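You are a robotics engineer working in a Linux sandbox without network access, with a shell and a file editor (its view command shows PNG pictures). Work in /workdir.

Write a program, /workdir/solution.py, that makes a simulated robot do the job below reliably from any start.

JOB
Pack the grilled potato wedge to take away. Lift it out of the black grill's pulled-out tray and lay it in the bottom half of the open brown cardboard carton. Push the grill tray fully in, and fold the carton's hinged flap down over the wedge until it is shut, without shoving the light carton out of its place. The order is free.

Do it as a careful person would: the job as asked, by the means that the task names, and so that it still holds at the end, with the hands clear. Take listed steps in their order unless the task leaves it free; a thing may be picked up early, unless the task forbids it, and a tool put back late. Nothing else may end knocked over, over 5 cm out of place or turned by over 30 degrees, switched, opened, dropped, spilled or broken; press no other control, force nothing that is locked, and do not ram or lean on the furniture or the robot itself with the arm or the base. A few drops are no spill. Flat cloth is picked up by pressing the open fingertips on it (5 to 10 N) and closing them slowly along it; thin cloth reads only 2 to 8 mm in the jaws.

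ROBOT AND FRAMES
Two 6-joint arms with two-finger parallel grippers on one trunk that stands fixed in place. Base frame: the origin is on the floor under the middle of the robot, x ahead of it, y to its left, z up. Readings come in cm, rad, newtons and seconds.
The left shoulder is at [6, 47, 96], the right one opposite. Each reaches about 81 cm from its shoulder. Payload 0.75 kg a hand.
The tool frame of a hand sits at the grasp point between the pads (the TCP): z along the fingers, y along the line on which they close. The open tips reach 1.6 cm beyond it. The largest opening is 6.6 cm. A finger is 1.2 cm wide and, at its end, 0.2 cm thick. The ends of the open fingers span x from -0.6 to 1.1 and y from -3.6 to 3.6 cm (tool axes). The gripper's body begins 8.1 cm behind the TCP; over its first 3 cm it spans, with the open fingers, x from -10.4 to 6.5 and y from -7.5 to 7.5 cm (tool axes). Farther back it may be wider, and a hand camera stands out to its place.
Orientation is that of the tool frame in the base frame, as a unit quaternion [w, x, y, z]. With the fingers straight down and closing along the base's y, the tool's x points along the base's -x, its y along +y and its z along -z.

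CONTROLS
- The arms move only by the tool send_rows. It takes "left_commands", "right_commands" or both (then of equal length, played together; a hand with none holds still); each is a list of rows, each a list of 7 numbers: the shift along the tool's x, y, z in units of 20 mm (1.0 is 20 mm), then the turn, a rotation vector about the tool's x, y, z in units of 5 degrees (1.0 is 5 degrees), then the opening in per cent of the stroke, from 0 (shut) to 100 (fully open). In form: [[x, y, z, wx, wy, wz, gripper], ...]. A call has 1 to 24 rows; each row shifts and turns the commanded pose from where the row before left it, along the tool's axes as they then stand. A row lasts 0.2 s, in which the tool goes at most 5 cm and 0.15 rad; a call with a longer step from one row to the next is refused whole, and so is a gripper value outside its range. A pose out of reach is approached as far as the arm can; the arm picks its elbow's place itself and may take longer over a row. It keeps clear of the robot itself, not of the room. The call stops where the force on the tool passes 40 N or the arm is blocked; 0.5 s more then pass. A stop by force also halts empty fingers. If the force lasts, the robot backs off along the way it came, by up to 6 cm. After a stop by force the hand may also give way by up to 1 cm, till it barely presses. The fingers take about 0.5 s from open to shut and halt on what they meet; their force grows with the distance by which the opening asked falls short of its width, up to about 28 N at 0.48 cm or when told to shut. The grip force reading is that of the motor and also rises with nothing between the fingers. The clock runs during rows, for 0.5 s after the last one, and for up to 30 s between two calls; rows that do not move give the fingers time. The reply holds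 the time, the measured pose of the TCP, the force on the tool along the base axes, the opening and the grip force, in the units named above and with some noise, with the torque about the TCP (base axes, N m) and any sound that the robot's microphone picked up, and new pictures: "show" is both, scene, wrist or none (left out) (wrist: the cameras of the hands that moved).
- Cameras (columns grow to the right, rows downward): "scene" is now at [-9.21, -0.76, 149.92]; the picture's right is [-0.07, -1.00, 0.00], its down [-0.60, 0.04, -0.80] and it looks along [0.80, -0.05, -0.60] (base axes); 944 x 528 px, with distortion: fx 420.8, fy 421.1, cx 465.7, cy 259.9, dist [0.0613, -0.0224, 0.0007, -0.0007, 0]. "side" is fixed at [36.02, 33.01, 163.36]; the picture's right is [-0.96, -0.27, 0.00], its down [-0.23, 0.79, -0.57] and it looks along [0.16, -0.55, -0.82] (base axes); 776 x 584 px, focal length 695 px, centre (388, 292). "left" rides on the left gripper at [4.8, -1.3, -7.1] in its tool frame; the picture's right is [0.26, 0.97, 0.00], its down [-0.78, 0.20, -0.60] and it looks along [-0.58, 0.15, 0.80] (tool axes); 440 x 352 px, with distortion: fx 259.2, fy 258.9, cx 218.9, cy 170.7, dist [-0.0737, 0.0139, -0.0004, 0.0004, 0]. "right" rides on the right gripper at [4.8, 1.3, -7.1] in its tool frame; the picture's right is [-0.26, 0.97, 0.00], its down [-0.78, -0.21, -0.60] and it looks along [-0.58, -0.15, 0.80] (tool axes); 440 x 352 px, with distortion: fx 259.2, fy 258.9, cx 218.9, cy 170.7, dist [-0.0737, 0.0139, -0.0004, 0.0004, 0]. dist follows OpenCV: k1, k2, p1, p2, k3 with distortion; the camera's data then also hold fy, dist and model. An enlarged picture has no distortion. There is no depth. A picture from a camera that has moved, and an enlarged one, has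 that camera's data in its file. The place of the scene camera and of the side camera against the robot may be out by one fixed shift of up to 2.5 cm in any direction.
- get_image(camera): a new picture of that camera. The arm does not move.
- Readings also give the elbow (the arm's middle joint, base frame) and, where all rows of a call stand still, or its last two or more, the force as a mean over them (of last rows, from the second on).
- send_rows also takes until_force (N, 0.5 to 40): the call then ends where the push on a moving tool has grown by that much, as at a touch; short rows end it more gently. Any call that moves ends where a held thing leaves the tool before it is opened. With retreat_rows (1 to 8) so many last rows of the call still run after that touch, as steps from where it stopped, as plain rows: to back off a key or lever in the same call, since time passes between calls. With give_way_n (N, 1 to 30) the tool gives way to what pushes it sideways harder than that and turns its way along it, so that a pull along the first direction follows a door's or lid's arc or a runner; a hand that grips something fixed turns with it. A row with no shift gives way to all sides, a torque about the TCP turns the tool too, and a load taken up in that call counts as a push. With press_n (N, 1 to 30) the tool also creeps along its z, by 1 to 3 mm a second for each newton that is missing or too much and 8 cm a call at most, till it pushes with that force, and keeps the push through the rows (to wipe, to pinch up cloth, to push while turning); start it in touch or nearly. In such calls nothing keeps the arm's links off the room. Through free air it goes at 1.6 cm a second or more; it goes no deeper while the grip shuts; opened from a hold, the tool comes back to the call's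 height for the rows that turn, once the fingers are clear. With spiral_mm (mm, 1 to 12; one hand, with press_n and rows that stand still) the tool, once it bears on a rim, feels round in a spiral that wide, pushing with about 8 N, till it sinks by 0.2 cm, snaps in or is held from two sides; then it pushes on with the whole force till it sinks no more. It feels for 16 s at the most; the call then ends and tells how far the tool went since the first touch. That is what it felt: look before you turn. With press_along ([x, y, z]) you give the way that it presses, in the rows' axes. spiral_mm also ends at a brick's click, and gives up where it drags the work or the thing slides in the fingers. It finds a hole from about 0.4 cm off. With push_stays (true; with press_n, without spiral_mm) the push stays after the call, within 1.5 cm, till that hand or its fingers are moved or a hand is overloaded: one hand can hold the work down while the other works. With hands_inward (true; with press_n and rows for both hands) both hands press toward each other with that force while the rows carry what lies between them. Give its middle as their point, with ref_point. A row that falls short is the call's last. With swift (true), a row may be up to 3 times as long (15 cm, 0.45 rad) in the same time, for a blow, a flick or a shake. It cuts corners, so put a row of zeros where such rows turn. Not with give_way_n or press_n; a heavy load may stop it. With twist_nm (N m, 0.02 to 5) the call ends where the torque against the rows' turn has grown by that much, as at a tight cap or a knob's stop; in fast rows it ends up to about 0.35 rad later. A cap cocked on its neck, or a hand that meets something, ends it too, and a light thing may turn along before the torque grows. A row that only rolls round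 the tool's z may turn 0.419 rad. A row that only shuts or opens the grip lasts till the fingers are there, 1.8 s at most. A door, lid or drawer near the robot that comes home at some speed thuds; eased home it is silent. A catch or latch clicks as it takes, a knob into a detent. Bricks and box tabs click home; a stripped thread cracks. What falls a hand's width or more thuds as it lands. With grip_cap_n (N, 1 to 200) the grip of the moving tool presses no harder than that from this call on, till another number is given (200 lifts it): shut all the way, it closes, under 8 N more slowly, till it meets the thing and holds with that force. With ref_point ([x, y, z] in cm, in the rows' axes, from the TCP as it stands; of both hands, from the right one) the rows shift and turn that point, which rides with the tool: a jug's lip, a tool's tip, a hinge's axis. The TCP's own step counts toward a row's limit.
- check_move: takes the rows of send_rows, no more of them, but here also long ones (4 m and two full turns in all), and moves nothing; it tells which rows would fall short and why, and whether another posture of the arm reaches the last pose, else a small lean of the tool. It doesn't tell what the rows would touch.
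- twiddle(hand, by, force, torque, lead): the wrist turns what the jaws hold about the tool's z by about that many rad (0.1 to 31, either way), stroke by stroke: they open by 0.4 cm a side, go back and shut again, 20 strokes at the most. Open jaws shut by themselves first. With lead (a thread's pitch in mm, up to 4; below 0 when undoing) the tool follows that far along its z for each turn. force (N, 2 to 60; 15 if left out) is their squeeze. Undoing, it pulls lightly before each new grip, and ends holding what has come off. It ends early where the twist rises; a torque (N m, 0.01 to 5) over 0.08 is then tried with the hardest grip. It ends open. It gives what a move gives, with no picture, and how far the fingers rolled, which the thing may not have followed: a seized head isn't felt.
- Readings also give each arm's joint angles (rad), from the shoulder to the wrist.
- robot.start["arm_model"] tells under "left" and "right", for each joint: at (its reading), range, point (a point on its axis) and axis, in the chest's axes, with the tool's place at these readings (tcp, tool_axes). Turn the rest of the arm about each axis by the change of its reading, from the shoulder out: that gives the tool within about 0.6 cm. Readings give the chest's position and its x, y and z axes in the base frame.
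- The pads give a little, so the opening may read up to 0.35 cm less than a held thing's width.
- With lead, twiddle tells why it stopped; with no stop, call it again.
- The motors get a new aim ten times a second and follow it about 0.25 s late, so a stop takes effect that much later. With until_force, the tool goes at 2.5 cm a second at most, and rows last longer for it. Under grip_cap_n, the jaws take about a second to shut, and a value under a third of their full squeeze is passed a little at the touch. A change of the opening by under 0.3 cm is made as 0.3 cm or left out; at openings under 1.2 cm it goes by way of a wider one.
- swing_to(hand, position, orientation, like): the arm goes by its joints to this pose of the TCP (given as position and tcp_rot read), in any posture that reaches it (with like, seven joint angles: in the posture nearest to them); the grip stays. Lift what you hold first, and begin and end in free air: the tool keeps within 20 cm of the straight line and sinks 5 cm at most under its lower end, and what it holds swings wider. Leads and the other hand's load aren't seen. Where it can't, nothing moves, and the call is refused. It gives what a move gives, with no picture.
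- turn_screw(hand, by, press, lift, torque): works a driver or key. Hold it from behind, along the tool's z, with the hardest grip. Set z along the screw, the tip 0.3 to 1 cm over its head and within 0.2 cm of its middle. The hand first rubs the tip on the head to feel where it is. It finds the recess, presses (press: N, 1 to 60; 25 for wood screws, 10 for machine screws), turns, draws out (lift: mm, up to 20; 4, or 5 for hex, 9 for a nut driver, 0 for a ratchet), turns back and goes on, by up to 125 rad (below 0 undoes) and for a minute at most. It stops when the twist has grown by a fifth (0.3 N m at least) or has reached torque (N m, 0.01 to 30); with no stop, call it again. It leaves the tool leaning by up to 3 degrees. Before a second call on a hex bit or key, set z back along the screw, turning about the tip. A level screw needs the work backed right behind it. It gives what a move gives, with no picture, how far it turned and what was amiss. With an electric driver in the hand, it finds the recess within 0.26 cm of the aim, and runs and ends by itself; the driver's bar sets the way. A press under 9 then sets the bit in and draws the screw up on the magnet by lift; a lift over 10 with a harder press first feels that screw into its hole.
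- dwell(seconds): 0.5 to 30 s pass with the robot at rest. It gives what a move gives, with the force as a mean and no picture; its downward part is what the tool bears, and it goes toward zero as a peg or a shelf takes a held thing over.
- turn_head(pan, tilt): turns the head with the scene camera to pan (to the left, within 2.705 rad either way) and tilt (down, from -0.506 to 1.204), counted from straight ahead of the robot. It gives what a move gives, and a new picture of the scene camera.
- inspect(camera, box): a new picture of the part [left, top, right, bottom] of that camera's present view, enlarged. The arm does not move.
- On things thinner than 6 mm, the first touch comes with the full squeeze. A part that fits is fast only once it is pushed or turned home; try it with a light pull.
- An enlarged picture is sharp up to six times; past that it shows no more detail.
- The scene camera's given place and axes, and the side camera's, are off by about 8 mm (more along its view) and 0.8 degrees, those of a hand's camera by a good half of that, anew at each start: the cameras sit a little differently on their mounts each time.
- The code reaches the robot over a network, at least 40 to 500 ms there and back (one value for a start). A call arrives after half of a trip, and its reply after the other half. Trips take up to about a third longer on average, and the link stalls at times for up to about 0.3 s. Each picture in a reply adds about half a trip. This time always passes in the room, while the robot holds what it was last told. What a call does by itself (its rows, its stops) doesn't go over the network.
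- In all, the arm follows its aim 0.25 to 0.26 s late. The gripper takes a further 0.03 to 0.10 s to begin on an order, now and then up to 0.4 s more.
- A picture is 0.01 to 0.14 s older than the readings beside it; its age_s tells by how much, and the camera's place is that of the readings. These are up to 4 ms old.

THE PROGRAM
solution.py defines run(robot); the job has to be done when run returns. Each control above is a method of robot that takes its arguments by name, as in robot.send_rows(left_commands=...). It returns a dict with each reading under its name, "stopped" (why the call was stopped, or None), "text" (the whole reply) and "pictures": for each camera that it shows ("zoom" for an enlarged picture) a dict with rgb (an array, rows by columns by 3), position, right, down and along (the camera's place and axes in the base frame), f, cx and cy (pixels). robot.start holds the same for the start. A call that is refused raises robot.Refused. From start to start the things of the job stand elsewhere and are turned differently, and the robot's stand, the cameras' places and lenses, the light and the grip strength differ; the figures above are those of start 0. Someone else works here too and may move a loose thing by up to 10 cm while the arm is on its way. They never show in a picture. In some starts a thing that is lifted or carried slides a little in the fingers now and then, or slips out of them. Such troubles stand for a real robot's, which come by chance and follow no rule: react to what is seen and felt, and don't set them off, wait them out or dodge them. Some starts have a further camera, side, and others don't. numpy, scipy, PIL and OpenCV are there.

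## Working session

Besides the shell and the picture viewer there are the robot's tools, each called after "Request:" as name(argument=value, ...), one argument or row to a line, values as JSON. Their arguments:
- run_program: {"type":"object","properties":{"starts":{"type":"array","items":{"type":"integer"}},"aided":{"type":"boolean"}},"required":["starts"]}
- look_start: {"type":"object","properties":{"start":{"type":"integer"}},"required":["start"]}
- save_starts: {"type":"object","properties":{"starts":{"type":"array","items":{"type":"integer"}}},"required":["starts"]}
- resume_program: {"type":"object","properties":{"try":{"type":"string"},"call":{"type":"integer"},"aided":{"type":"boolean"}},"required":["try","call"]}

Start 0 reads:
clock: 0.0
left_position: [27.98, 7.71, 107.13]
left_tcp_rot: [-0.002, 0.0, 1.0, 0.006]
left_ft_force: [0.1, -1.3, 0.2]
left_torque: [-0.01, -0.01, 0.02]
left_width: 6.59
left_grip_force: 0.1
left_joint angles: [1.061, 0.342, 0.0, 1.066, -0.002, 1.745, 1.059]
left_elbow: [13.61, 33.3, 122.3]
right_position: [31.61, -27.38, 112.12]
right_tcp_rot: [-0.004, -0.001, 1.0, -0.003]
right_ft_force: [0.9, 1.0, 0.0]
right_torque: [0.01, 0.03, 0.0]
right_width: 6.59
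right_grip_force: 0.0
right_joint angles: [0.653, -0.098, 0.0, 1.478, 0.002, 1.772, 0.651]
right_elbow: [8.37, -45.19, 126.41]
chest position: [0.0, -0.0, 96.02]
chest axes: [[1.0, 0.0, 0.0], [0.0, 1.0, 0.0], [0.0, 0.0, 1.0]]
head pan, tilt: [-0.066, 0.648]
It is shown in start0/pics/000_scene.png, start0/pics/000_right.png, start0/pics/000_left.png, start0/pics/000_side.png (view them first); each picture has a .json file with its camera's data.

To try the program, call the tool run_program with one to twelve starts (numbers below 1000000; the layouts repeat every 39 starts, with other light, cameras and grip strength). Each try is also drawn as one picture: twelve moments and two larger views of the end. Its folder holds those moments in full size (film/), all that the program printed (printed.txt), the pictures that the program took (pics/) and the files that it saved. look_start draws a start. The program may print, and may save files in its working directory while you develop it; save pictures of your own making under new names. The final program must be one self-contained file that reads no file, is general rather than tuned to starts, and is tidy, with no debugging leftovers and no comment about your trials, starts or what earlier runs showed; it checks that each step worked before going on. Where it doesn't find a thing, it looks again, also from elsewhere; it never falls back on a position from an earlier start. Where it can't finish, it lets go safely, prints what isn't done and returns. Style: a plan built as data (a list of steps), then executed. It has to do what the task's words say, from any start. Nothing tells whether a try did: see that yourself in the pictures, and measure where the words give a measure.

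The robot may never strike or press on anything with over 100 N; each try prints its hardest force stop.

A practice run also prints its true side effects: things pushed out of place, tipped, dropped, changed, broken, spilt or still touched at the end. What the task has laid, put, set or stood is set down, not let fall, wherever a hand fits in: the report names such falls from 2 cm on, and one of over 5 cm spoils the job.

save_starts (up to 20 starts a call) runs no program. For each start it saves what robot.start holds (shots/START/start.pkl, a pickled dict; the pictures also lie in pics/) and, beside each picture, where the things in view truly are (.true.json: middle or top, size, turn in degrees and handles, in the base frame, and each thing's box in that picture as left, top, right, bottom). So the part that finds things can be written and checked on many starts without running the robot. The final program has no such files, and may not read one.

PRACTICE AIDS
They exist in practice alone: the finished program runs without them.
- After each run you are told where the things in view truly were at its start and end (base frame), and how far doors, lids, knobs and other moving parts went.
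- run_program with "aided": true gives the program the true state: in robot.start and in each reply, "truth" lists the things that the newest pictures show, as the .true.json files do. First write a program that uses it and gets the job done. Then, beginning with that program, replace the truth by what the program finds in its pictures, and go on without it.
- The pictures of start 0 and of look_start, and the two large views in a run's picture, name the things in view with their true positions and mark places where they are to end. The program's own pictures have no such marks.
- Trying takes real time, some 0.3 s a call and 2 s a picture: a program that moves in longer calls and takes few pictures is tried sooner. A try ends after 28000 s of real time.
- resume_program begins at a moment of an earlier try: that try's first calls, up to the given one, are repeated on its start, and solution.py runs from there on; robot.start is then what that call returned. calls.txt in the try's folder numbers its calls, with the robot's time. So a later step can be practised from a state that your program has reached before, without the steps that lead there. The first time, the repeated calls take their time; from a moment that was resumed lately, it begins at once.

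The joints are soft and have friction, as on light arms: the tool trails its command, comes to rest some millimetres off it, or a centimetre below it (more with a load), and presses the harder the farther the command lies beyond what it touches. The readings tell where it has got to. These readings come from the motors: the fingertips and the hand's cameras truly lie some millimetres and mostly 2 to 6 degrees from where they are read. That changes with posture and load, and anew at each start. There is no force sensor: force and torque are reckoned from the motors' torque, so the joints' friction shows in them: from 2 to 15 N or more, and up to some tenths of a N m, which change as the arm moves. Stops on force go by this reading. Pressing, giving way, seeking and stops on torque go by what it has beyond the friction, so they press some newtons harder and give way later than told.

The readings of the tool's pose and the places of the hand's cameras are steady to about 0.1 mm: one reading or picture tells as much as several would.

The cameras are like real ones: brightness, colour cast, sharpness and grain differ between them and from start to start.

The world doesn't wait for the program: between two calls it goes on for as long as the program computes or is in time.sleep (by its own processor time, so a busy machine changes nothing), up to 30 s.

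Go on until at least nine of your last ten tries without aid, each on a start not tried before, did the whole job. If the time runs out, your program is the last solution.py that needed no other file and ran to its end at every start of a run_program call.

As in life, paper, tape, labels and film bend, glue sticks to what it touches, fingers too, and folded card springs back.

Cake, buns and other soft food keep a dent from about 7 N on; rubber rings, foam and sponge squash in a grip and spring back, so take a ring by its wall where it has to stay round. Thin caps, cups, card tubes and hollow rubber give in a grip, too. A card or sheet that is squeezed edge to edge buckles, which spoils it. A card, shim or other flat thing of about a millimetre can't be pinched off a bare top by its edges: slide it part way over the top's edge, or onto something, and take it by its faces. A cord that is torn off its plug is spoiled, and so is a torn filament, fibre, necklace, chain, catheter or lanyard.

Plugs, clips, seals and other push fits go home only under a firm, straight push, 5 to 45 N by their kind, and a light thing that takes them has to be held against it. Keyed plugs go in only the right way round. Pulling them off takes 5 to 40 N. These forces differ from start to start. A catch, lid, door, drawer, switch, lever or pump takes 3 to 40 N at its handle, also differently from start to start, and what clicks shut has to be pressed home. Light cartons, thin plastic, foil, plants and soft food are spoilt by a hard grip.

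```bash
cd /workdir; ls -laR . | head -50; cat start0/pics/*.json; nproc; free -g; python3 -V; pip list 2>/dev/null
```

```text
.:
total 16
drwxr-xr-x  4 agent agent 4096 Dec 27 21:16 .
drwxr-xr-x 22 root  root  4096 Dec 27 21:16 ..
drwxr-xr-x  2 agent agent 4096 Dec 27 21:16 pics
drwxr-xr-x  3 agent agent 4096 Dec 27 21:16 start0

./pics:
total 8
drwxr-xr-x 2 agent agent 4096 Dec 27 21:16 .
drwxr-xr-x 4 agent agent 4096 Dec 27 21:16 ..

./start0:
total 12
drwxr-xr-x 3 agent agent 4096 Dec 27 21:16 .
drwxr-xr-x 4 agent agent 4096 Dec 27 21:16 ..
drwxr-xr-x 2 agent agent 4096 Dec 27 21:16 pics

./start0/pics:
total 1668
drwxr-xr-x 2 agent agent   4096 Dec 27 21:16 .
drwxr-xr-x 3 agent agent   4096 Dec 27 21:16 ..
-rw-r--r-- 1 agent agent    273 Jan  1  1970 000_left.json
-rw-r--r-- 1 agent agent 204139 Jan  1  1970 000_left.png
-rw-r--r-- 1 agent agent    277 Jan  1  1970 000_right.json
-rw-r--r-- 1 agent agent 193668 Jan  1  1970 000_right.png
-rw-r--r-- 1 agent agent    276 Jan  1  1970 000_scene.json
-rw-r--r-- 1 agent agent 681920 Jan  1  1970 000_scene.png
-rw-r--r-- 1 agent agent    197 Jan  1  1970 000_side.json
-rw-r--r-- 1 agent agent 597321 Jan  1  1970 000_side.png
{"position": [23.19, 6.33, 114.28], "right": [-0.2564, 0.9665, 0.0134], "down": [0.7784, 0.1982, 0.5956], "along": [0.573, 0.1631, -0.8031], "f": 259.2, "cx": 218.9, "cy": 170.7, "fy": 258.9, "dist": [-0.0737, 0.0139, -0.0004, 0.0004, 0], "model": "radial", "age_s": 0.085}{"position": [26.85, -26.1, 119.22], "right": [0.2536, 0.9673, -0.0072], "down": [0.7817, -0.2005, 0.5906], "along": [0.5699, -0.1554, -0.8069], "f": 259.2, "cx": 218.9, "cy": 170.7, "fy": 258.9, "dist": [-0.0737, 0.0139, -0.0004, 0.0004, 0], "model": "radial", "age_s": 0.093}{"position": [-9.21, -0.76, 149.92], "right": [-0.0662,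 -0.9978, 0.0], "down": [-0.6023, 0.0399, -0.7973], "along": [0.7955, -0.0528, -0.6036], "f": 420.8, "cx": 465.7, "cy": 259.9, "fy": 421.1, "dist": [0.0613, -0.0224, 0.0007, -0.0007, 0], "model": "radial", "age_s": 0.108}{"position": [36.02, 33.01, 163.36], "right": [-0.9615, -0.2749, 0.0], "down": [-0.2255, 0.7888, -0.5718], "along": [0.1572, -0.5497, -0.8204], "f": 695.1, "cx": 388.0, "cy": 292.0, "age_s": 0.111}2
               total        used        free      shared  buff/cache   available
Mem:               3           0           3           0           0           3
Swap:              0           0           0
Python 3.13.15
```

View /workdir/start0/pics/000_scene.png

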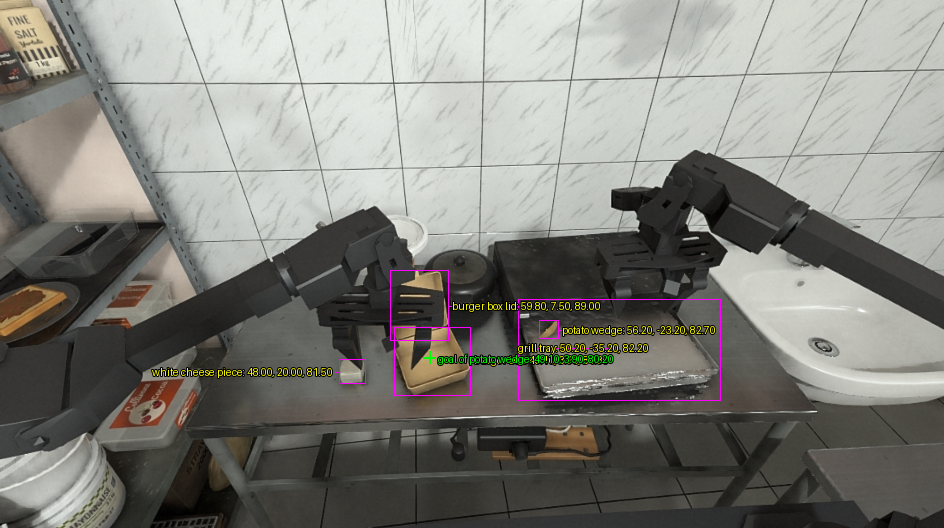

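View /workdir/start0/pics/000_side.png

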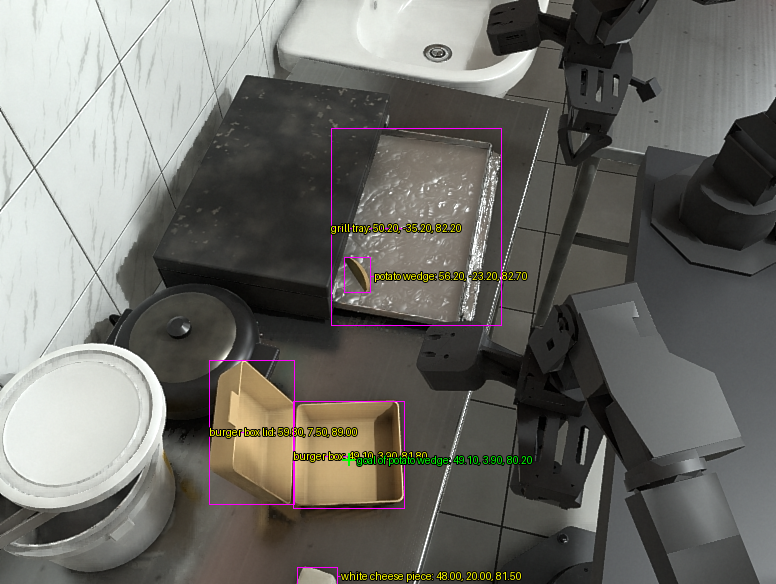

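View /workdir/start0/pics/000_left.png

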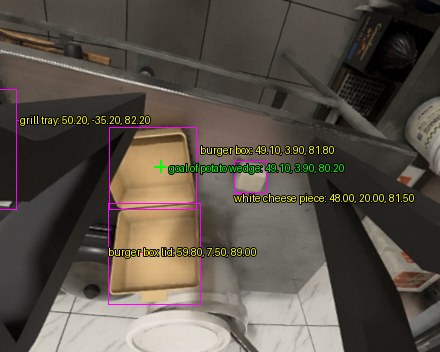

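View /workdir/start0/pics/000_right.png

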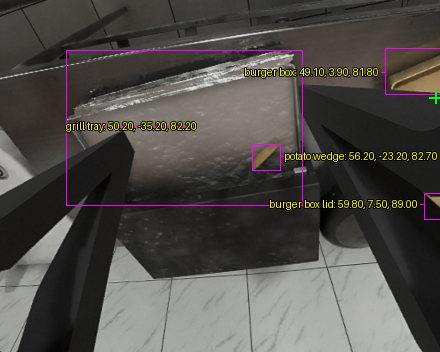

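Request:
save_starts(
  starts=[0,1,2,3,4,5,6,7,8,9,10,11,12,13,14,15,16,17,18,19],
)

```text
shots/0: start.pkl, pics/000_scene.true.json, pics/000_right.true.json, pics/000_left.true.json, pics/000_side.true.json
shots/1: start.pkl, pics/000_scene.true.json, pics/000_right.true.json, pics/000_left.true.json, pics/000_side.true.json
shots/2: start.pkl, pics/000_scene.true.json, pics/000_right.true.json, pics/000_left.true.json, pics/000_side.true.json
shots/3: start.pkl, pics/000_scene.true.json, pics/000_right.true.json, pics/000_left.true.json, pics/000_side.true.json
shots/4: start.pkl, pics/000_scene.true.json, pics/000_right.true.json, pics/000_left.true.json, pics/000_side.true.json
shots/5: start.pkl, pics/000_scene.true.json, pics/000_right.true.json, pics/000_left.true.json, pics/000_side.true.json
shots/6: start.pkl, pics/000_scene.true.json, pics/000_right.true.json, pics/000_left.true.json, pics/000_side.true.json
shots/7: start.pkl, pics/000_scene.true.json, pics/000_right.true.json, pics/000_left.true.json, pics/000_side.true.json
shots/8: start.pkl, pics/000_scene.true.json, pics/000_right.true.json, pics/000_left.true.json, pics/000_side.true.json
shots/9: start.pkl, pics/000_scene.true.json, pics/000_right.true.json, pics/000_left.true.json, pics/000_side.true.json
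shots/10: start.pkl, pics/000_scene.true.json, pics/000_right.true.json, pics/000_left.true.json, pics/000_side.true.json
shots/11: start.pkl, pics/000_scene.true.json, pics/000_right.true.json, pics/000_left.true.json, pics/000_side.true.json
shots/12: start.pkl, pics/000_scene.true.json, pics/000_right.true.json, pics/000_left.true.json, pics/000_side.true.json
shots/13: start.pkl, pics/000_scene.true.json, pics/000_right.true.json, pics/000_left.true.json, pics/000_side.true.json
shots/14: start.pkl, pics/000_scene.true.json, pics/000_right.true.json, pics/000_left.true.json, pics/000_side.true.json
shots/15: start.pkl, pics/000_scene.true.json, pics/000_right.true.json, pics/000_left.true.json, pics/000_side.true.json
shots/16: start.pkl, pics/000_scene.true.json, pics/000_right.true.json, pics/000_left.true.json, pics/000_side.true.json
shots/17: start.pkl, pics/000_scene.true.json, pics/000_right.true.json, pics/000_left.true.json, pics/000_side.true.json
shots/18: start.pkl, pics/000_scene.true.json, pics/000_right.true.json, pics/000_left.true.json, pics/000_side.true.json
shots/19: start.pkl, pics/000_scene.true.json, pics/000_right.true.json, pics/000_left.true.json, pics/000_side.true.json
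```

```bash
cd /workdir; ls shots shots/0 shots/0/pics; for f in shots/0/pics/*.true.json; do echo $f; cat $f; echo; done; python3 -c "
import pickle
d=pickle.load(open('shots/0/start.pkl','rb'))
for k,v in d.items():
    if k=='pictures':
        for c,p in v.items(): print(c,{a:(b if a!='rgb' else b.shape) for a,b in p.items()})
    else: print(k,repr(v))
"; python3 -c "
import numpy,scipy,cv2,PIL;print(numpy.__version__,scipy.__version__,cv2.__version__,PIL.__version__)
import importlib
for m in ['matplotlib','torch','sklearn','skimage','numba','mujoco']:
    try: importlib.import_module(m); print(m,'ok')
    except Exception as e: print(m,'no')
"; which gcc g++ cc
```

```text
shots:
0
1
10
11
12
13
14
15
16
17
18
19
2
3
4
5
6
7
8
9

shots/0:
pics
start.pkl

shots/0/pics:
000_left.json
000_left.png
000_left.true.json
000_right.json
000_right.png
000_right.true.json
000_scene.json
000_scene.png
000_scene.true.json
000_side.json
000_side.png
000_side.true.json
shots/0/pics/000_left.true.json
{"time_s": 0.0, "things": [{"name": "potato wedge", "centre": [56.2, -23.2, 82.7], "size": [6.8, 1.7, 1.5], "yaw": 135.0, "tilt": 0, "foot_top_z": [82.0, 83.5]}, {"name": "burger box", "top": [49.1, 3.9, 80.2], "size": [10.8, 10.8], "yaw": -72.0}, {"name": "grill tray", "centre": [50.2, -35.2, 82.2], "handles": [[40.1, -36.2, 83.2]], "moves": "slides", "axis": [-1.0, -0.07, 0.0], "now": 17.0, "shut_open": [0.0, 19.0], "box": [-15, 89, 16, 209]}, {"name": "burger box lid", "centre": [59.8, 7.5, 89.0], "handles": [[60.1, 7.6, 96.6]], "moves": "turns", "axis": [-0.32, 0.95, 0.0], "pivot": [55.4, 6.0, 83.6], "now": 110.2, "shut_open": [0.0, 165.0], "box": [108, 203, 200, 304]}, {"name": "burger box", "centre": [49.1, 3.9, 81.8], "size": [13.0, 13.0, 3.6], "yaw": -72.0, "tilt": 0, "foot_top_z":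 [80.0, 83.6], "box": [109, 127, 196, 209]}, {"name": "white cheese piece", "centre": [48.0, 20.0, 81.5], "size": [4.5, 4.0, 3.0], "yaw": -90.0, "tilt": 0, "foot_top_z": [80.0, 83.0], "box": [234, 161, 266, 192]}]}
shots/0/pics/000_right.true.json
{"time_s": 0.0, "things": [{"name": "potato wedge", "centre": [56.2, -23.2, 82.7], "size": [6.8, 1.7, 1.5], "yaw": 135.0, "tilt": 0, "foot_top_z": [82.0, 83.5], "box": [252, 144, 280, 170]}, {"name": "burger box", "top": [49.1, 3.9, 80.2], "size": [10.8, 10.8], "yaw": -72.0}, {"name": "grill tray", "centre": [50.2, -35.2, 82.2], "handles": [[40.1, -36.2, 83.2]], "moves": "slides", "axis": [-1.0, -0.07, 0.0], "now": 17.0, "shut_open": [0.0, 19.0], "box": [66, 50, 302, 205]}, {"name": "burger box lid", "centre": [59.8, 7.5, 89.0], "handles": [[60.1, 7.6, 96.6]], "moves": "turns", "axis": [-0.32, 0.95, 0.0], "pivot": [55.4, 6.0, 83.6], "now": 110.2, "shut_open": [0.0, 165.0], "box": [424, 193, 453, 219]}, {"name": "burger box", "centre": [49.1, 3.9, 81.8], "size": [13.0, 13.0, 3.6], "yaw": -72.0, "tilt": 0, "foot_top_z": [80.0, 83.6], "box": [385, 48, 453, 94]}, {"name": "white cheese piece", "centre": [48.0, 20.0, 81.5], "size": [4.5, 4.0, 3.0], "yaw": -90.0, "tilt": 0, "foot_top_z": [80.0, 83.0]}]}
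shots/0/pics/000_scene.true.json
{"time_s": 0.0, "things": [{"name": "potato wedge", "centre": [56.2, -23.2, 82.7], "size": [6.8, 1.7, 1.5], "yaw": 135.0, "tilt": 0, "foot_top_z": [82.0, 83.5], "box": [539, 320, 558, 338]}, {"name": "burger box", "top": [49.1, 3.9, 80.2], "size": [10.8, 10.8], "yaw": -72.0}, {"name": "grill tray", "centre": [50.2, -35.2, 82.2], "handles": [[40.1, -36.2, 83.2]], "moves": "slides", "axis": [-1.0, -0.07, 0.0], "now": 17.0, "shut_open": [0.0, 19.0], "box": [518, 299, 720, 400]}, {"name": "burger box lid", "centre": [59.8, 7.5, 89.0], "handles": [[60.1, 7.6, 96.6]], "moves": "turns", "axis": [-0.32, 0.95, 0.0], "pivot": [55.4, 6.0, 83.6], "now": 110.2, "shut_open": [0.0, 165.0], "box": [390, 270, 448, 340]}, {"name": "burger box", "centre": [49.1, 3.9, 81.8], "size": [13.0, 13.0, 3.6], "yaw": -72.0, "tilt": 0, "foot_top_z": [80.0, 83.6], "box": [394, 327, 470, 395]}, {"name": "white cheese piece", "centre": [48.0, 20.0, 81.5], "size": [4.5, 4.0, 3.0], "yaw": -90.0, "tilt": 0, "foot_top_z": [80.0, 83.0], "box": [339, 359, 365, 383]}]}
shots/0/pics/000_side.true.json
{"time_s": 0.0, "things": [{"name": "potato wedge", "centre": [56.2, -23.2, 82.7], "size": [6.8, 1.7, 1.5], "yaw": 135.0, "tilt": 0, "foot_top_z": [82.0, 83.5], "box": [344, 257, 370, 292]}, {"name": "burger box", "top": [49.1, 3.9, 80.2], "size": [10.8, 10.8], "yaw": -72.0}, {"name": "grill tray", "centre": [50.2, -35.2, 82.2], "handles": [[40.1, -36.2, 83.2]], "moves": "slides", "axis": [-1.0, -0.07, 0.0], "now": 17.0, "shut_open": [0.0, 19.0], "box": [331, 128, 501, 325]}, {"name": "burger box lid", "centre": [59.8, 7.5, 89.0], "handles": [[60.1, 7.6, 96.6]], "moves": "turns", "axis": [-0.32, 0.95, 0.0], "pivot": [55.4, 6.0, 83.6], "now": 110.2, "shut_open": [0.0, 165.0], "box":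 [209, 360, 294, 504]}, {"name": "burger box", "centre": [49.1, 3.9, 81.8], "size": [13.0, 13.0, 3.6], "yaw": -72.0, "tilt": 0, "foot_top_z": [80.0, 83.6], "box": [293, 401, 404, 508]}, {"name": "white cheese piece", "centre": [48.0, 20.0, 81.5], "size": [4.5, 4.0, 3.0], "yaw": -90.0, "tilt": 0, "foot_top_z": [80.0, 83.0], "box": [297, 567, 337, 584]}]}
stopped None
text 'clock: 0.0\nleft_position: [27.98, 7.71, 107.13]\nleft_tcp_rot: [-0.002, 0.0, 1.0, 0.006]\nleft_ft_force: [0.1, -1.3, 0.2]\nleft_torque: [-0.01, -0.01, 0.02]\nleft_width: 6.59\nleft_grip_force: 0.1\nleft_joint angles: [1.061, 0.342, 0.0, 1.066, -0.002, 1.745, 1.059]\nleft_elbow: [13.61, 33.3, 122.3]\nright_position: [31.61, -27.38, 112.12]\nright_tcp_rot: [-0.004, -0.001, 1.0, -0.003]\nright_ft_force: [0.9, 1.0, 0.0]\nright_torque: [0.01, 0.03, 0.0]\nright_width: 6.59\nright_grip_force: 0.0\nright_joint angles: [0.653, -0.098, 0.0, 1.478, 0.002, 1.772, 0.651]\nright_elbow: [8.37, -45.19, 126.41]\nchest position: [0.0, -0.0, 96.02]\nchest axes: [[1.0, 0.0, 0.0], [0.0, 1.0, 0.0], [0.0, 0.0, 1.0]]\nhead pan, tilt: [-0.066, 0.648]'
clock 0.0
left_position [27.98, 7.71, 107.13]
left_tcp_rot [-0.002, 0.0, 1.0, 0.006]
left_ft_force [0.1, -1.3, 0.2]
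left_torque [-0.01, -0.01, 0.02]
left_width 6.59
left_grip_force 0.1
left_joint angles [1.061, 0.342, 0.0, 1.066, -0.002, 1.745, 1.059]
left_elbow [13.61, 33.3, 122.3]
right_position [31.61, -27.38, 112.12]
right_tcp_rot [-0.004, -0.001, 1.0, -0.003]
right_ft_force [0.9, 1.0, 0.0]
right_torque [0.01, 0.03, 0.0]
right_width 6.59
right_grip_force 0.0
right_joint angles [0.653, -0.098, 0.0, 1.478, 0.002, 1.772, 0.651]
right_elbow [8.37, -45.19, 126.41]
chest position [0.0, -0.0, 96.02]
chest axes [[1.0, 0.0, 0.0], [0.0, 1.0, 0.0], [0.0, 0.0, 1.0]]
head pan, tilt [-0.066, 0.648]
scene {'position': array([ -9.21,  -0.76, 149.92]), 'right': array([-0.0662, -0.9978,  0.    ]), 'down': array([-0.6023,  0.0399, -0.7973]), 'along': array([ 0.7955, -0.0528, -0.6036]), 'f': 420.8, 'cx': 465.7, 'cy': 259.9, 'fy': 421.1, 'dist': array([ 0.0613, -0.0224,  0.0007, -0.0007,  0.    ]), 'model': 'radial', 'age_s': 0.108, 'rgb': (528, 944, 3)}
right {'position': array([ 26.85, -26.1 , 119.22]), 'right': array([ 0.2536,  0.9673, -0.0072]), 'down': array([ 0.7817, -0.2005,  0.5906]), 'along': array([ 0.5699, -0.1554, -0.8069]), 'f': 259.2, 'cx': 218.9, 'cy': 170.7, 'fy': 258.9, 'dist': array([-0.0737,  0.0139, -0.0004,  0.0004,  0.    ]), 'model': 'radial', 'age_s': 0.093, 'rgb': (352, 440, 3)}
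left {'position': array([ 23.19,   6.33, 114.28]), 'right': array([-0.2564,  0.9665,  0.0134]), 'down': array([0.7784, 0.1982, 0.5956]), 'along': array([ 0.573 ,  0.1631, -0.8031]), 'f': 259.2, 'cx': 218.9, 'cy': 170.7, 'fy': 258.9, 'dist': array([-0.0737,  0.0139, -0.0004,  0.0004,  0.    ]), 'model': 'radial', 'age_s': 0.085, 'rgb': (352, 440, 3)}
side {'position': array([ 36.02,  33.01, 163.36]), 'right': array([-0.9615, -0.2749,  0.    ]), 'down': array([-0.2255,  0.7888, -0.5718]), 'along': array([ 0.1572, -0.5497, -0.8204]), 'f': 695.1, 'cx': 388.0, 'cy': 292.0, 'age_s': 0.111, 'rgb': (584, 776, 3)}
arm_model {'left': {'at': [1.06186, 0.34174, 0.0, 1.06692, -0.00209, 1.74603, 1.06011], 'range': [[-3.05433, 3.05433], [-1.81514, 1.22173], [0.0, 0.0], [0.03491, 3.10669], [-3.05433, 3.05433], [-1.8326, 2.19911], [-3.05433, 3.05433]], 'point': [[6.0, 47.0, -4.8], [6.0, 47.0, 0.0], [6.0, 47.0, 0.0], [13.63, 33.32, 26.27], [23.25, 16.08, 29.5], [28.06, 7.47, 31.11], [28.01, 7.6, 20.64]], 'axis': [[0.0, 0.0, -1.0], [0.8733, 0.4872, 0.0], [0.0, 0.0, 0.0], [0.8733, 0.4872, 0.0], [-0.4808, 0.8618, -0.1615], [0.8731, 0.4875, 0.0021], [0.0045, -0.0125, 0.9999]], 'slides': [False, False, False, False, False, False, False], 'tcp': [27.97, 7.71, 11.14], 'tool_axes': [[-1.0, 0.0007, 0.0037], [0.0007, 0.9999, 0.0125], [-0.0037, 0.0125, -0.9999]]}, 'right': {'at': [0.6531, -0.09774, 0.0, 1.47829, 0.00157, 1.77151, 0.65083], 'range': [[-3.05433, 3.05433], [-1.81514, 1.22173], [0.0, 0.0], [0.03491, 3.10669], [-3.05433, 3.05433], [-1.8326, 2.19911], [-3.05433, 3.05433]], 'point': [[6.0, -47.0, -4.81], [6.0, -47.0, 0.0], [6.0, -47.0, 0.0], [8.38, -45.18, 30.44], [23.98, -33.24, 34.22], [31.78, -27.28, 36.11], [31.68, -27.33, 25.64]], 'axis': [[0.0, 0.0, 1.0], [-0.6077, 0.7942, 0.0], [0.0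, 0.0, 0.0], [-0.6077, 0.7942, 0.0], [0.7798, 0.5967, 0.1892], [-0.6079, 0.794, 0.0015], [-0.0092, -0.0051, -0.9999]], 'slides': [False, False, False, False, False, False, False], 'tcp': [31.6, -27.38, 16.14], 'tool_axes': [[-1.0, -0.0017, 0.0084], [-0.0018, 1.0, -0.005], [-0.0084, -0.0051, -1.0]]}}
2.3.5 1.16.1 4.12.0 12.3.0
matplotlib no
torch no
sklearn no
skimage no
numba no
mujoco okwhich: no gcc in (/usr/local/sbin:/usr/local/bin:/usr/sbin:/usr/bin:/sbin:/bin)
which: no g++ in (/usr/local/sbin:/usr/local/bin:/usr/sbin:/usr/bin:/sbin:/bin)
which: no cc in (/usr/local/sbin:/usr/local/bin:/usr/sbin:/usr/bin:/sbin:/bin)
```

```bash
cd /workdir; mkdir -p dev; cat > dev/summ.py <<'E'
import json,pickle,sys,glob,os
import numpy as np
for s in sorted(int(x) for x in os.listdir('shots')):
    d=pickle.load(open(f'shots/{s}/start.pkl','rb'))
    T={}
    for f in glob.glob(f'shots/{s}/pics/*.true.json'):
        for t in json.load(open(f))['things']:
            if 'top' in t: continue
            T[t['name']]=t
    w=T.get('potato wedge');tr=T.get('grill tray');l=T.get('burger box lid');b=T.get('burger box')
    print(s,list(d['pictures']),'chest',d['chest position'],'L',d['left_position'],'R',d['right_position'],d['head pan, tilt'], 'f',d['pictures']['scene']['f'],d['pictures']['left']['f'])
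    if w:print('   wedge',w['centre'],w['size'],w['yaw'],w['foot_top_z'])
    if tr:print('   tray',tr['centre'],tr['handles'],tr['axis'],tr['now'],tr['shut_open'])
    if l:print('   lid',l['centre'],l['handles'],l['axis'],l['pivot'],l['now'])
    if b:print('   box',b['centre'],b['size'],b['yaw'])
    for n,t in T.items():
        if n not in('potato wedge','grill tray','burger box lid','burger box'): print('   ',n,t.get('centre'),t.get('size'))
E
python3 dev/summ.py
cat > dev/mont.py <<'E'
import sys
from PIL import Image, ImageDraw
def mont(files,out,cols,w,labels=None):
    ims=[Image.open(f).convert('RGB') if isinstance(f,str) else f for f in files]
    h=int(w*ims[0].height/ims[0].width)
    rows=(len(ims)+cols-1)//cols
    M=Image.new('RGB',(cols*w,rows*h))
    for i,im in enumerate(ims):
        im=im.resize((w,h),Image.LANCZOS)
        ImageDraw.Draw(im).text((3,3),labels[i] if labels else str(files[i])[-40:],fill=(255,255,0))
        M.paste(im,((i%cols)*w,(i//cols)*h))
    M.save(out)
if __name__=='__main__':
    mont(sys.argv[4:],sys.argv[1],int(sys.argv[2]),int(sys.argv[3]))
E
python3 dev/mont.py dev/m1.png 3 640 shots/{1..9}/pics/000_scene.png; python3 dev/mont.py dev/m2.png 3 640 shots/{10..18}/pics/000_scene.png
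```

```text
0 ['scene', 'right', 'left', 'side'] chest [0.0, -0.0, 96.02] L [27.98, 7.71, 107.13] R [31.61, -27.38, 112.12] [-0.066, 0.648] f 420.8 259.2
   wedge [56.2, -23.2, 82.7] [6.8, 1.7, 1.5] 135.0 [82.0, 83.5]
   tray [50.2, -35.2, 82.2] [[40.1, -36.2, 83.2]] [-1.0, -0.07, 0.0] 17.0 [0.0, 19.0]
   lid [59.8, 7.5, 89.0] [[60.1, 7.6, 96.6]] [-0.32, 0.95, 0.0] [55.4, 6.0, 83.6] 110.2
   box [49.1, 3.9, 81.8] [13.0, 13.0, 3.6] -72.0
    white cheese piece [48.0, 20.0, 81.5] [4.5, 4.0, 3.0]
1 ['scene', 'right', 'left', 'side'] chest [0.02, 0.03, 96.01] L [39.67, 47.02, 109.49] R [35.75, -33.82, 110.06] [-0.12, 0.895] f 410.2 259.2
   wedge [48.8, -32.1, 82.7] [6.8, 1.7, 1.5] 112.0 [82.0, 83.5]
   tray [45.2, -35.2, 82.2] [[35.1, -36.2, 83.2]] [-1.0, -0.07, 0.0] 17.0 [0.0, 19.0]
   lid [33.0, -0.9, 89.0] [[32.8, -0.8, 96.6]] [-0.06, -1.0, 0.0] [37.7, -1.1, 83.6] 110.2
   box [44.3, -1.5, 81.8] [13.0, 13.0, 3.6] 87.0
    mince toast [48.0, 77.0, 97.8] [10.5, 8.5, 1.4]
    glass plate [48.0, 77.0, 96.7] [17.0, 17.0, 1.6]
    baking tray [58.5, 77.5, 96.2] [41.0, 21.0, 1.4]
    party grill [66.5, -34.0, 84.6] [40.0, 25.0, 9.2]
    white cheese piece [43.0, 20.0, 81.5] [4.5, 4.0, 3.0]
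    tongs [67.2, 77.9, 97.5] [15.6, 3.0, 2.4]
    food box [67.8, 78.5, 98.9] [19.0, 15.0, 6.0]
2 ['scene', 'right', 'left', 'side'] chest [0.01, 0.02, 96.01] L [28.98, 1.67, 107.35] R [38.18, -31.49, 107.31] [-0.396, 0.81] f 378.7 259.2
   wedge [41.9, -36.8, 82.7] [6.8, 1.7, 1.5] -65.0 [82.0, 83.5]
   tray [40.2, -35.2, 82.2] [[30.1, -36.2, 83.2]] [-1.0, -0.07, 0.0] 17.0 [0.0, 19.0]
   lid [30.2, 3.6, 89.0] [[29.9, 3.6, 96.6]] [-0.02, -1.0, 0.0] [34.9, 3.5, 83.6] 110.2
   box [41.5, 3.3, 81.8] [13.0, 13.0, 3.6] 89.0
    party grill [61.5, -34.0, 84.6] [40.0, 25.0, 9.2]
    white cheese piece [38.0, 20.0, 81.5] [4.5, 4.0, 3.0]
    waffle iron lid [63.2, -3.5, 86.5] None
    pail lid [65.8, 13.4, 95.9] [18.6, 18.6, 1.7]
    waffle iron [62.8, -3.5, 83.0] [18.8, 22.3, 6.0]
    olive tongs arm [64.7, 18.5, 88.8] None
3 ['scene', 'right', 'left', 'side'] chest [0.0, 0.01, 95.98] L [28.8, 3.52, 107.11] R [33.65, -31.1, 107.44] [-0.003, 0.934] f 355.0 259.2
   wedge [35.9, -35.5, 82.7] [6.8, 1.7, 1.5] 27.0 [82.0, 83.5]
   tray [35.2, -35.2, 82.2] [[25.1, -36.2, 83.2]] [-1.0, -0.07, 0.0] 17.0 [0.0, 19.0]
   lid [29.1, 16.8, 89.0] [[29.0, 17.0, 96.6]] [-0.97, -0.23, 0.0] [30.2, 12.2, 83.6] 110.2
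   box [31.7, 5.8, 81.8] [13.0, 13.0, 3.6] 14.0
    party grill [56.5, -34.0, 84.6] [40.0, 25.0, 9.2]
    pail lid [60.8, 13.4, 95.9] [18.6, 18.6, 1.7]
    waffle iron lid [58.2, -3.5, 86.5] None
    olive tongs arm [59.7, 18.5, 88.8] None
    waffle iron [57.8, -3.5, 83.0] [18.8, 22.3, 6.0]
    olive tongs [61.6, 20.4, 90.7] [2.2, 2.9, 26.1]
    olives pail [61.0, 16.8, 87.5] [18.8, 17.9, 15.0]
4 ['scene', 'right', 'left', 'side'] chest [0.02, 0.0, 96.01] L [39.62, 47.06, 103.69] R [24.91, -33.66, 120.03] [-0.379, 1.031] f 348.8 259.2
   wedge [39.0, -41.0, 82.7] [6.8, 1.7, 1.5] -26.0 [82.0, 83.5]
   tray [35.2, -40.2, 82.2] [[25.1, -41.2, 83.2]] [-1.0, -0.07, 0.0] 17.0 [0.0, 19.0]
   lid [26.8, -9.4, 89.0] [[26.5, -9.6, 96.6]] [0.53, -0.85, 0.0] [30.7, -6.9, 83.6] 110.2
    baking tray [48.5, 72.5, 96.2] [41.0, 21.0, 1.4]
    tongs [57.2, 72.9, 97.5] [15.6, 3.0, 2.4]
    food box [57.8, 73.5, 98.9] [19.0, 15.0, 6.0]
    tongs arm [59.2, 74.5, 97.4] None
    white cheese piece [33.0, 15.0, 81.5] [4.5, 4.0, 3.0]
    pail handle [27.4, 71.5, 75.2] None
    olive tongs [61.6, 15.4, 90.7] [2.2, 2.9, 26.1]
    pail lid [60.8, 8.4, 95.9] [18.6, 18.6, 1.7]
    olive tongs arm [59.7, 13.5, 88.8] None
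    olives pail [61.0, 11.8, 87.5] [18.8, 17.9, 15.0]
5 ['scene', 'right', 'left', 'side'] chest [-0.0, -0.01, 95.99] L [39.71, 47.05, 113.49] R [33.19, -33.6, 113.93] [-0.15, 0.874] f 428.9 259.2
   wedge [43.3, -39.1, 82.7] [6.8, 1.7, 1.5] 0.0 [82.0, 83.5]
   tray [40.2, -35.2, 82.2] [[30.1, -36.2, 83.2]] [-1.0, -0.07, 0.0] 17.0 [0.0, 19.0]
   lid [29.3, 3.8, 89.0] [[29.2, 4.1, 96.6]] [-0.91, -0.41, 0.0] [31.2, -0.5, 83.6] 110.2
   box [33.9, -6.5, 81.8] [13.0, 13.0, 3.6] 24.0
    mince toast [43.0, 77.0, 97.8] [10.5, 8.5, 1.4]
    glass plate [43.0, 77.0, 96.7] [17.0, 17.0, 1.6]
    baking tray [53.5, 77.5, 96.2] [41.0, 21.0, 1.4]
    party grill [61.5, -34.0, 84.6] [40.0, 25.0, 9.2]
    tongs [62.1, 77.9, 97.5] [15.6, 3.0, 2.4]
    white cheese piece [38.0, 20.0, 81.5] [4.5, 4.0, 3.0]
    food box [62.8, 78.5, 98.9] [19.0, 15.0, 6.0]
    olive tongs [66.6, 20.4, 90.7] [2.2, 2.9, 26.1]
    tongs arm [64.1, 79.6, 97.4] None
6 ['scene', 'right', 'left', 'side'] chest [0.01, 0.01, 95.99] L [30.04, 46.97, 113.92] R [33.91, -47.58, 114.26] [-0.733, 0.78] f 330.4 259.2
   wedge [38.4, -37.8, 82.7] [6.8, 1.7, 1.5] -61.0 [82.0, 83.5]
   tray [40.2, -35.2, 82.2] [[30.1, -36.2, 83.2]] [-1.0, -0.07, 0.0] 17.0 [0.0, 19.0]
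   lid [34.2, -15.2, 89.0] [[34.2, -15.5, 96.6]] [1.0, 0.02, 0.0] [34.1, -10.5, 83.6] 110.2
    mince toast [43.0, 77.0, 97.8] [10.5, 8.5, 1.4]
    glass plate [43.0, 77.0, 96.7] [17.0, 17.0, 1.6]
    party grill [61.5, -34.0, 84.6] [40.0, 25.0, 9.2]
    baking tray [53.5, 77.5, 96.2] [41.0, 21.0, 1.4]
    white cheese piece [38.0, 20.0, 81.5] [4.5, 4.0, 3.0]
7 ['scene', 'right', 'left', 'side'] chest [-0.01, -0.0, 96.0] L [39.67, 47.08, 110.84] R [29.19, -29.93, 111.3] [-0.19, 0.887] f 372.9 259.2
   wedge [35.8, -20.8, 82.7] [6.8, 1.7, 1.5] -135.0 [82.0, 83.5]
   tray [35.2, -35.2, 82.2] [[25.1, -36.2, 83.2]] [-1.0, -0.07, 0.0] 17.0 [0.0, 19.0]
   lid [26.7, 4.4, 89.0] [[26.6, 4.7, 96.6]] [-0.94, -0.33, 0.0] [28.2, 0.0, 83.6] 110.2
   box [30.4, -6.2, 81.8] [13.0, 13.0, 3.6] 19.0
    mince toast [38.0, 77.0, 97.8] [10.5, 8.5, 1.4]
    glass plate [38.0, 77.0, 96.7] [17.0, 17.0, 1.6]
    baking tray [48.5, 77.5, 96.2] [41.0, 21.0, 1.4]
    party grill [56.5, -34.0, 84.6] [40.0, 25.0, 9.2]
    tongs [57.1, 77.9, 97.5] [15.6, 3.0, 2.4]
    food box [57.8, 78.5, 98.9] [19.0, 15.0, 6.0]
    olive tongs [61.6, 20.4, 90.7] [2.2, 2.9, 26.1]
    tongs arm [59.1, 79.6, 97.4] None
    white cheese piece [33.0, 20.0, 81.5] [4.5, 4.0, 3.0]
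    olive tongs arm [59.7, 18.5, 88.8] None
    pail lid [60.8, 13.4, 95.9] [18.6, 18.6, 1.7]
8 ['scene', 'right', 'left', 'side'] chest [0.01, 0.01, 95.99] L [39.57, 46.94, 103.62] R [28.59, -30.5, 117.11] [-0.527, 0.831] f 394.7 259.2
   wedge [44.5, -28.0, 82.7] [6.8, 1.7, 1.5] -23.0 [82.0, 83.5]
   tray [40.2, -35.2, 82.2] [[30.1, -36.2, 83.2]] [-1.0, -0.07, 0.0] 17.0 [0.0, 19.0]
   lid [37.3, 8.4, 89.0] [[37.3, 8.7, 96.6]] [-0.99, 0.1, 0.0] [36.8, 3.8, 83.6] 110.2
    mince toast [43.0, 77.0, 97.8] [10.5, 8.5, 1.4]
    glass plate [43.0, 77.0, 96.7] [17.0, 17.0, 1.6]
    baking tray [53.5, 77.5, 96.2] [41.0, 21.0, 1.4]
    white cheese piece [38.0, 20.0, 81.5] [4.5, 4.0, 3.0]
    tongs [62.1, 77.9, 97.5] [15.6, 3.0, 2.4]
    olive tongs [66.6, 20.4, 90.7] [2.2, 2.9, 26.1]
    food box [62.8, 78.5, 98.9] [19.0, 15.0, 6.0]
    olive tongs arm [64.7, 18.5, 88.8] None
    tongs arm [64.1, 79.6, 97.4] None
    pail handle [32.4, 76.5, 75.2] None
    pail lid [65.8, 13.4, 95.9] [18.6, 18.6, 1.7]
9 ['scene', 'right', 'left', 'side'] chest [-0.01, 0.02, 96.01] L [27.98, 7.71, 107.17] R [37.48, -28.22, 107.28] [-0.534, 0.878] f 385.2 259.2
   wedge [43.3, -26.5, 82.7] [6.8, 1.7, 1.5] 167.0 [82.0, 83.5]
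   tray [35.2, -35.2, 82.2] [[25.1, -36.2, 83.2]] [-1.0, -0.07, 0.0] 17.0 [0.0, 19.0]
   lid [29.0, -2.4, 89.0] [[28.8, -2.6, 96.6]] [0.82, -0.57, 0.0] [31.7, 1.5, 83.6] 110.2
   box [35.4, 6.9, 81.8] [13.0, 13.0, 3.6] 145.0
    party grill [56.5, -34.0, 84.6] [40.0, 25.0, 9.2]
    white cheese piece [33.0, 20.0, 81.5] [4.5, 4.0, 3.0]
    pail lid [60.8, 13.4, 95.9] [18.6, 18.6, 1.7]
    waffle iron lid [58.2, -3.5, 86.5] None
    olive tongs arm [59.7, 18.5, 88.8] None
    olive tongs [61.6, 20.4, 90.7] [2.2, 2.9, 26.1]
    waffle iron [57.8, -3.5, 83.0] [18.8, 22.3, 6.0]
    olives pail [61.0, 16.8, 87.5] [18.8, 17.9, 15.0]
10 ['scene', 'right', 'left', 'side'] chest [-0.02, 0.01, 96.01] L [39.57, 46.95, 103.61] R [28.5, -34.94, 118.73] [-0.108, 0.941] f 336.5 259.2
   wedge [37.8, -24.9, 82.7] [6.8, 1.7, 1.5] 143.0 [82.0, 83.5]
   tray [35.2, -35.2, 82.2] [[25.1, -36.2, 83.2]] [-1.0, -0.07, 0.0] 17.0 [0.0, 19.0]
   lid [25.0, 1.8, 89.0] [[24.9, 2.1, 96.6]] [-0.96, -0.28, 0.0] [26.3, -2.7, 83.6] 110.2
    mince toast [38.0, 77.0, 97.8] [10.5, 8.5, 1.4]
    glass plate [38.0, 77.0, 96.7] [17.0, 17.0, 1.6]
    baking tray [48.5, 77.5, 96.2] [41.0, 21.0, 1.4]
    tongs [57.1, 77.9, 97.5] [15.6, 3.0, 2.4]
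    white cheese piece [33.0, 20.0, 81.5] [4.5, 4.0, 3.0]
    olive tongs [61.6, 20.4, 90.7] [2.2, 2.9, 26.1]
    food box [57.8, 78.5, 98.9] [19.0, 15.0, 6.0]
    olive tongs arm [59.7, 18.5, 88.8] None
    tongs arm [59.1, 79.6, 97.4] None
    pail lid [60.8, 13.4, 95.9] [18.6, 18.6, 1.7]
    olives pail [61.0, 16.8, 87.5] [18.8, 17.9, 15.0]
    pail handle [27.4, 76.5, 75.2] None
11 ['scene', 'right', 'left', 'side'] chest [0.01, -0.0, 95.98] L [28.94, 2.12, 107.09] R [37.51, -37.3, 112.71] [-0.387, 0.845] f 401.5 259.2
   wedge [37.5, -22.9, 82.7] [6.8, 1.7, 1.5] -127.0 [82.0, 83.5]
   tray [40.2, -35.2, 82.2] [[30.1, -36.2, 83.2]] [-1.0, -0.07, 0.0] 17.0 [0.0, 19.0]
   lid [36.4, -6.4, 89.0] [[36.3, -6.6, 96.6]] [0.94, -0.33, 0.0] [37.9, -1.9, 83.6] 110.2
   box [40.1, 4.3, 81.8] [13.0, 13.0, 3.6] 161.0
    white cheese piece [38.0, 20.0, 81.5] [4.5, 4.0, 3.0]
    party grill [61.5, -34.0, 84.6] [40.0, 25.0, 9.2]
    pail lid [65.8, 13.4, 95.9] [18.6, 18.6, 1.7]
    waffle iron lid [63.2, -3.5, 86.5] None
    waffle iron [62.8, -3.5, 83.0] [18.8, 22.3, 6.0]
    olive tongs arm [64.7, 18.5, 88.8] None
12 ['scene', 'right', 'left', 'side'] chest [0.01, -0.0, 95.98] L [28.78, 3.46, 107.1] R [32.9, -32.65, 111.56] [-0.23, 0.785] f 331.6 259.2
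   wedge [40.0, -30.5, 82.7] [6.8, 1.7, 1.5] 57.0 [82.0, 83.5]
   tray [35.2, -35.2, 82.2] [[25.1, -36.2, 83.2]] [-1.0, -0.07, 0.0] 17.0 [0.0, 19.0]
   lid [41.6, 2.4, 89.0] [[41.9, 2.4, 96.6]] [0.12, 0.99, 0.0] [36.9, 3.0, 83.6] 110.2
   box [30.4, 3.8, 81.8] [13.0, 13.0, 3.6] -97.0
    white cheese piece [33.0, 20.0, 81.5] [4.5, 4.0, 3.0]
    party grill [56.5, -34.0, 84.6] [40.0, 25.0, 9.2]
    pail lid [60.8, 13.4, 95.9] [18.6, 18.6, 1.7]
    waffle iron lid [58.2, -3.5, 86.5] None
    olive tongs arm [59.7, 18.5, 88.8] None
    waffle iron [57.8, -3.5, 83.0] [18.8, 22.3, 6.0]
    olive tongs [61.6, 20.4, 90.7] [2.2, 2.9, 26.1]
    olives pail [61.0, 16.8, 87.5] [18.8, 17.9, 15.0]
13 ['scene', 'right', 'left', 'side'] chest [0.02, -0.0, 96.0] L [39.62, 47.01, 109.68] R [34.65, -37.71, 110.02] [-0.234, 0.864] f 432.4 259.2
   wedge [34.5, -42.0, 82.7] [6.8, 1.7, 1.5] 54.0 [82.0, 83.5]
   tray [35.2, -40.2, 82.2] [[25.1, -41.2, 83.2]] [-1.0, -0.07, 0.0] 17.0 [0.0, 19.0]
   lid [39.2, -2.1, 89.0] [[39.4, -1.9, 96.6]] [-0.76, 0.65, 0.0] [36.2, -5.7, 83.6] 110.2
   box [31.9, -10.7, 81.8] [13.0, 13.0, 3.6] -41.0
    mince toast [38.0, 72.0, 97.8] [10.5, 8.5, 1.4]
    glass plate [38.0, 72.0, 96.7] [17.0, 17.0, 1.6]
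    baking tray [48.5, 72.5, 96.2] [41.0, 21.0, 1.4]
    party grill [56.5, -39.0, 84.6] [40.0, 25.0, 9.2]
    tongs [57.2, 72.9, 97.5] [15.6, 3.0, 2.4]
    food box [57.8, 73.5, 98.9] [19.0, 15.0, 6.0]
    tongs arm [59.2, 74.5, 97.4] None
    olive tongs [61.6, 15.4, 90.7] [2.2, 2.9, 26.1]
    white cheese piece [33.0, 15.0, 81.5] [4.5, 4.0, 3.0]
    pail handle [27.4, 71.5, 75.2] None
    olive tongs arm [59.7, 13.5, 88.8] None
14 ['scene', 'right', 'left', 'side'] chest [0.01, -0.01, 96.01] L [28.91, 3.0, 107.06] R [33.02, -25.75, 110.42] [-0.185, 0.705] f 345.3 259.2
   wedge [47.7, -21.6, 82.7] [6.8, 1.7, 1.5] 15.0 [82.0, 83.5]
   tray [40.2, -35.2, 82.2] [[30.1, -36.2, 83.2]] [-1.0, -0.07, 0.0] 17.0 [0.0, 19.0]
   lid [46.7, -7.4, 89.0] [[47.0, -7.6, 96.6]] [0.47, 0.88, 0.0] [42.6, -5.2, 83.6] 110.2
   box [36.8, -2.1, 81.8] [13.0, 13.0, 3.6] -118.0
    white cheese piece [38.0, 20.0, 81.5] [4.5, 4.0, 3.0]
    party grill [61.5, -34.0, 84.6] [40.0, 25.0, 9.2]
    pail lid [65.8, 13.4, 95.9] [18.6, 18.6, 1.7]
    waffle iron lid [63.2, -3.5, 86.5] None
    waffle iron [62.8, -3.5, 83.0] [18.8, 22.3, 6.0]
    olive tongs arm [64.7, 18.5, 88.8] None
15 ['scene', 'right', 'left', 'side'] chest [0.01, -0.01, 95.99] L [28.86, 3.3, 107.09] R [35.58, -22.02, 107.34] [-0.145, 0.749] f 395.8 259.2
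   wedge [54.8, -31.2, 82.7] [6.8, 1.7, 1.5] -165.0 [82.0, 83.5]
   tray [50.2, -35.2, 82.2] [[40.1, -36.2, 83.2]] [-1.0, -0.07, 0.0] 17.0 [0.0, 19.0]
   lid [54.6, 6.4, 89.0] [[54.9, 6.5, 96.6]] [-0.16, 0.99, 0.0] [50.0, 5.7, 83.6] 110.2
   box [43.5, 4.6, 81.8] [13.0, 13.0, 3.6] -81.0
    white cheese piece [48.0, 20.0, 81.5] [4.5, 4.0, 3.0]
    party grill [71.5, -34.0, 84.6] [40.0, 25.0, 9.2]
16 ['scene', 'right', 'left', 'side'] chest [-0.03, -0.01, 96.0] L [28.38, 6.28, 110.02] R [27.64, -22.22, 115.2] [-0.187, 0.969] f 428.9 259.2
   wedge [34.6, -33.6, 82.7] [6.8, 1.7, 1.5] -111.0 [82.0, 83.5]
   tray [40.2, -35.2, 82.2] [[30.1, -36.2, 83.2]] [-1.0, -0.07, 0.0] 17.0 [0.0, 19.0]
   lid [41.4, 17.1, 89.0] [[41.5, 17.3, 96.6]] [-0.9, 0.43, 0.0] [39.4, 12.8, 83.6] 110.2
   box [36.5, 6.9, 81.8] [13.0, 13.0, 3.6] -26.0
    white cheese piece [38.0, 20.0, 81.5] [4.5, 4.0, 3.0]
    pail lid [65.8, 13.4, 95.9] [18.6, 18.6, 1.7]
    waffle iron lid [63.2, -3.5, 86.5] None
    olive tongs arm [64.7, 18.5, 88.8] None
17 ['scene', 'right', 'left', 'side'] chest [-0.0, 0.01, 95.99] L [28.99, 1.67, 107.07] R [32.26, -34.0, 115.19] [-0.176, 0.873] f 375.1 259.2
   wedge [41.6, -29.8, 82.7] [6.8, 1.7, 1.5] 82.0 [82.0, 83.5]
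   tray [45.2, -35.2, 82.2] [[35.1, -36.2, 83.2]] [-1.0, -0.07, 0.0] 17.0 [0.0, 19.0]
   lid [48.7, 7.3, 89.0] [[48.7, 7.6, 96.6]] [-1.0, 0.07, 0.0] [48.4, 2.7, 83.6] 110.2
   box [47.9, -3.9, 81.8] [13.0, 13.0, 3.6] -4.0
    white cheese piece [43.0, 20.0, 81.5] [4.5, 4.0, 3.0]
    waffle iron lid [68.2, -3.5, 86.5] None
    pail lid [70.8, 13.4, 95.9] [18.6, 18.6, 1.7]
18 ['scene', 'right', 'left', 'side'] chest [-0.0, -0.01, 96.0] L [28.96, 2.08, 107.12] R [35.86, -35.45, 107.37] [-0.546, 0.824] f 388.9 259.2
   wedge [43.0, -30.3, 82.7] [6.8, 1.7, 1.5] -81.0 [82.0, 83.5]
   tray [50.2, -35.2, 82.2] [[40.1, -36.2, 83.2]] [-1.0, -0.07, 0.0] 17.0 [0.0, 19.0]
   lid [32.2, -1.4, 89.0] [[31.9, -1.3, 96.6]] [-0.25, -0.97, 0.0] [36.7, -2.5, 83.6] 110.2
   box [43.1, -4.2, 81.8] [13.0, 13.0, 3.6] 75.0
    white cheese piece [48.0, 20.0, 81.5] [4.5, 4.0, 3.0]
    party grill [71.5, -34.0, 84.6] [40.0, 25.0, 9.2]
19 ['scene', 'right', 'left', 'side'] chest [-0.0, -0.0, 95.98] L [28.96, 1.78, 107.06] R [39.16, -43.23, 110.75] [-0.424, 0.909] f 403.0 259.2
   wedge [40.9, -20.4, 82.7] [6.8, 1.7, 1.5] -179.0 [82.0, 83.5]
   tray [40.2, -35.2, 82.2] [[30.1, -36.2, 83.2]] [-1.0, -0.07, 0.0] 17.0 [0.0, 19.0]
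   lid [24.3, -8.0, 89.0] [[24.0, -8.0, 96.6]] [0.23, -0.97, 0.0] [28.9, -6.9, 83.6] 110.2
   box [35.3, -5.4, 81.8] [13.0, 13.0, 3.6] 103.0
    white cheese piece [38.0, 20.0, 81.5] [4.5, 4.0, 3.0]
    party grill [61.5, -34.0, 84.6] [40.0, 25.0, 9.2]
    pail lid [65.8, 13.4, 95.9] [18.6, 18.6, 1.7]
    waffle iron lid [63.2, -3.5, 86.5] None
    waffle iron [62.8, -3.5, 83.0] [18.8, 22.3, 6.0]
    olive tongs arm [64.7, 18.5, 88.8] None
    olives pail [66.0, 16.8, 87.5] [18.8, 17.9, 15.0]
    olive tongs [66.6, 20.4, 90.7] [2.2, 2.9, 26.1]
```

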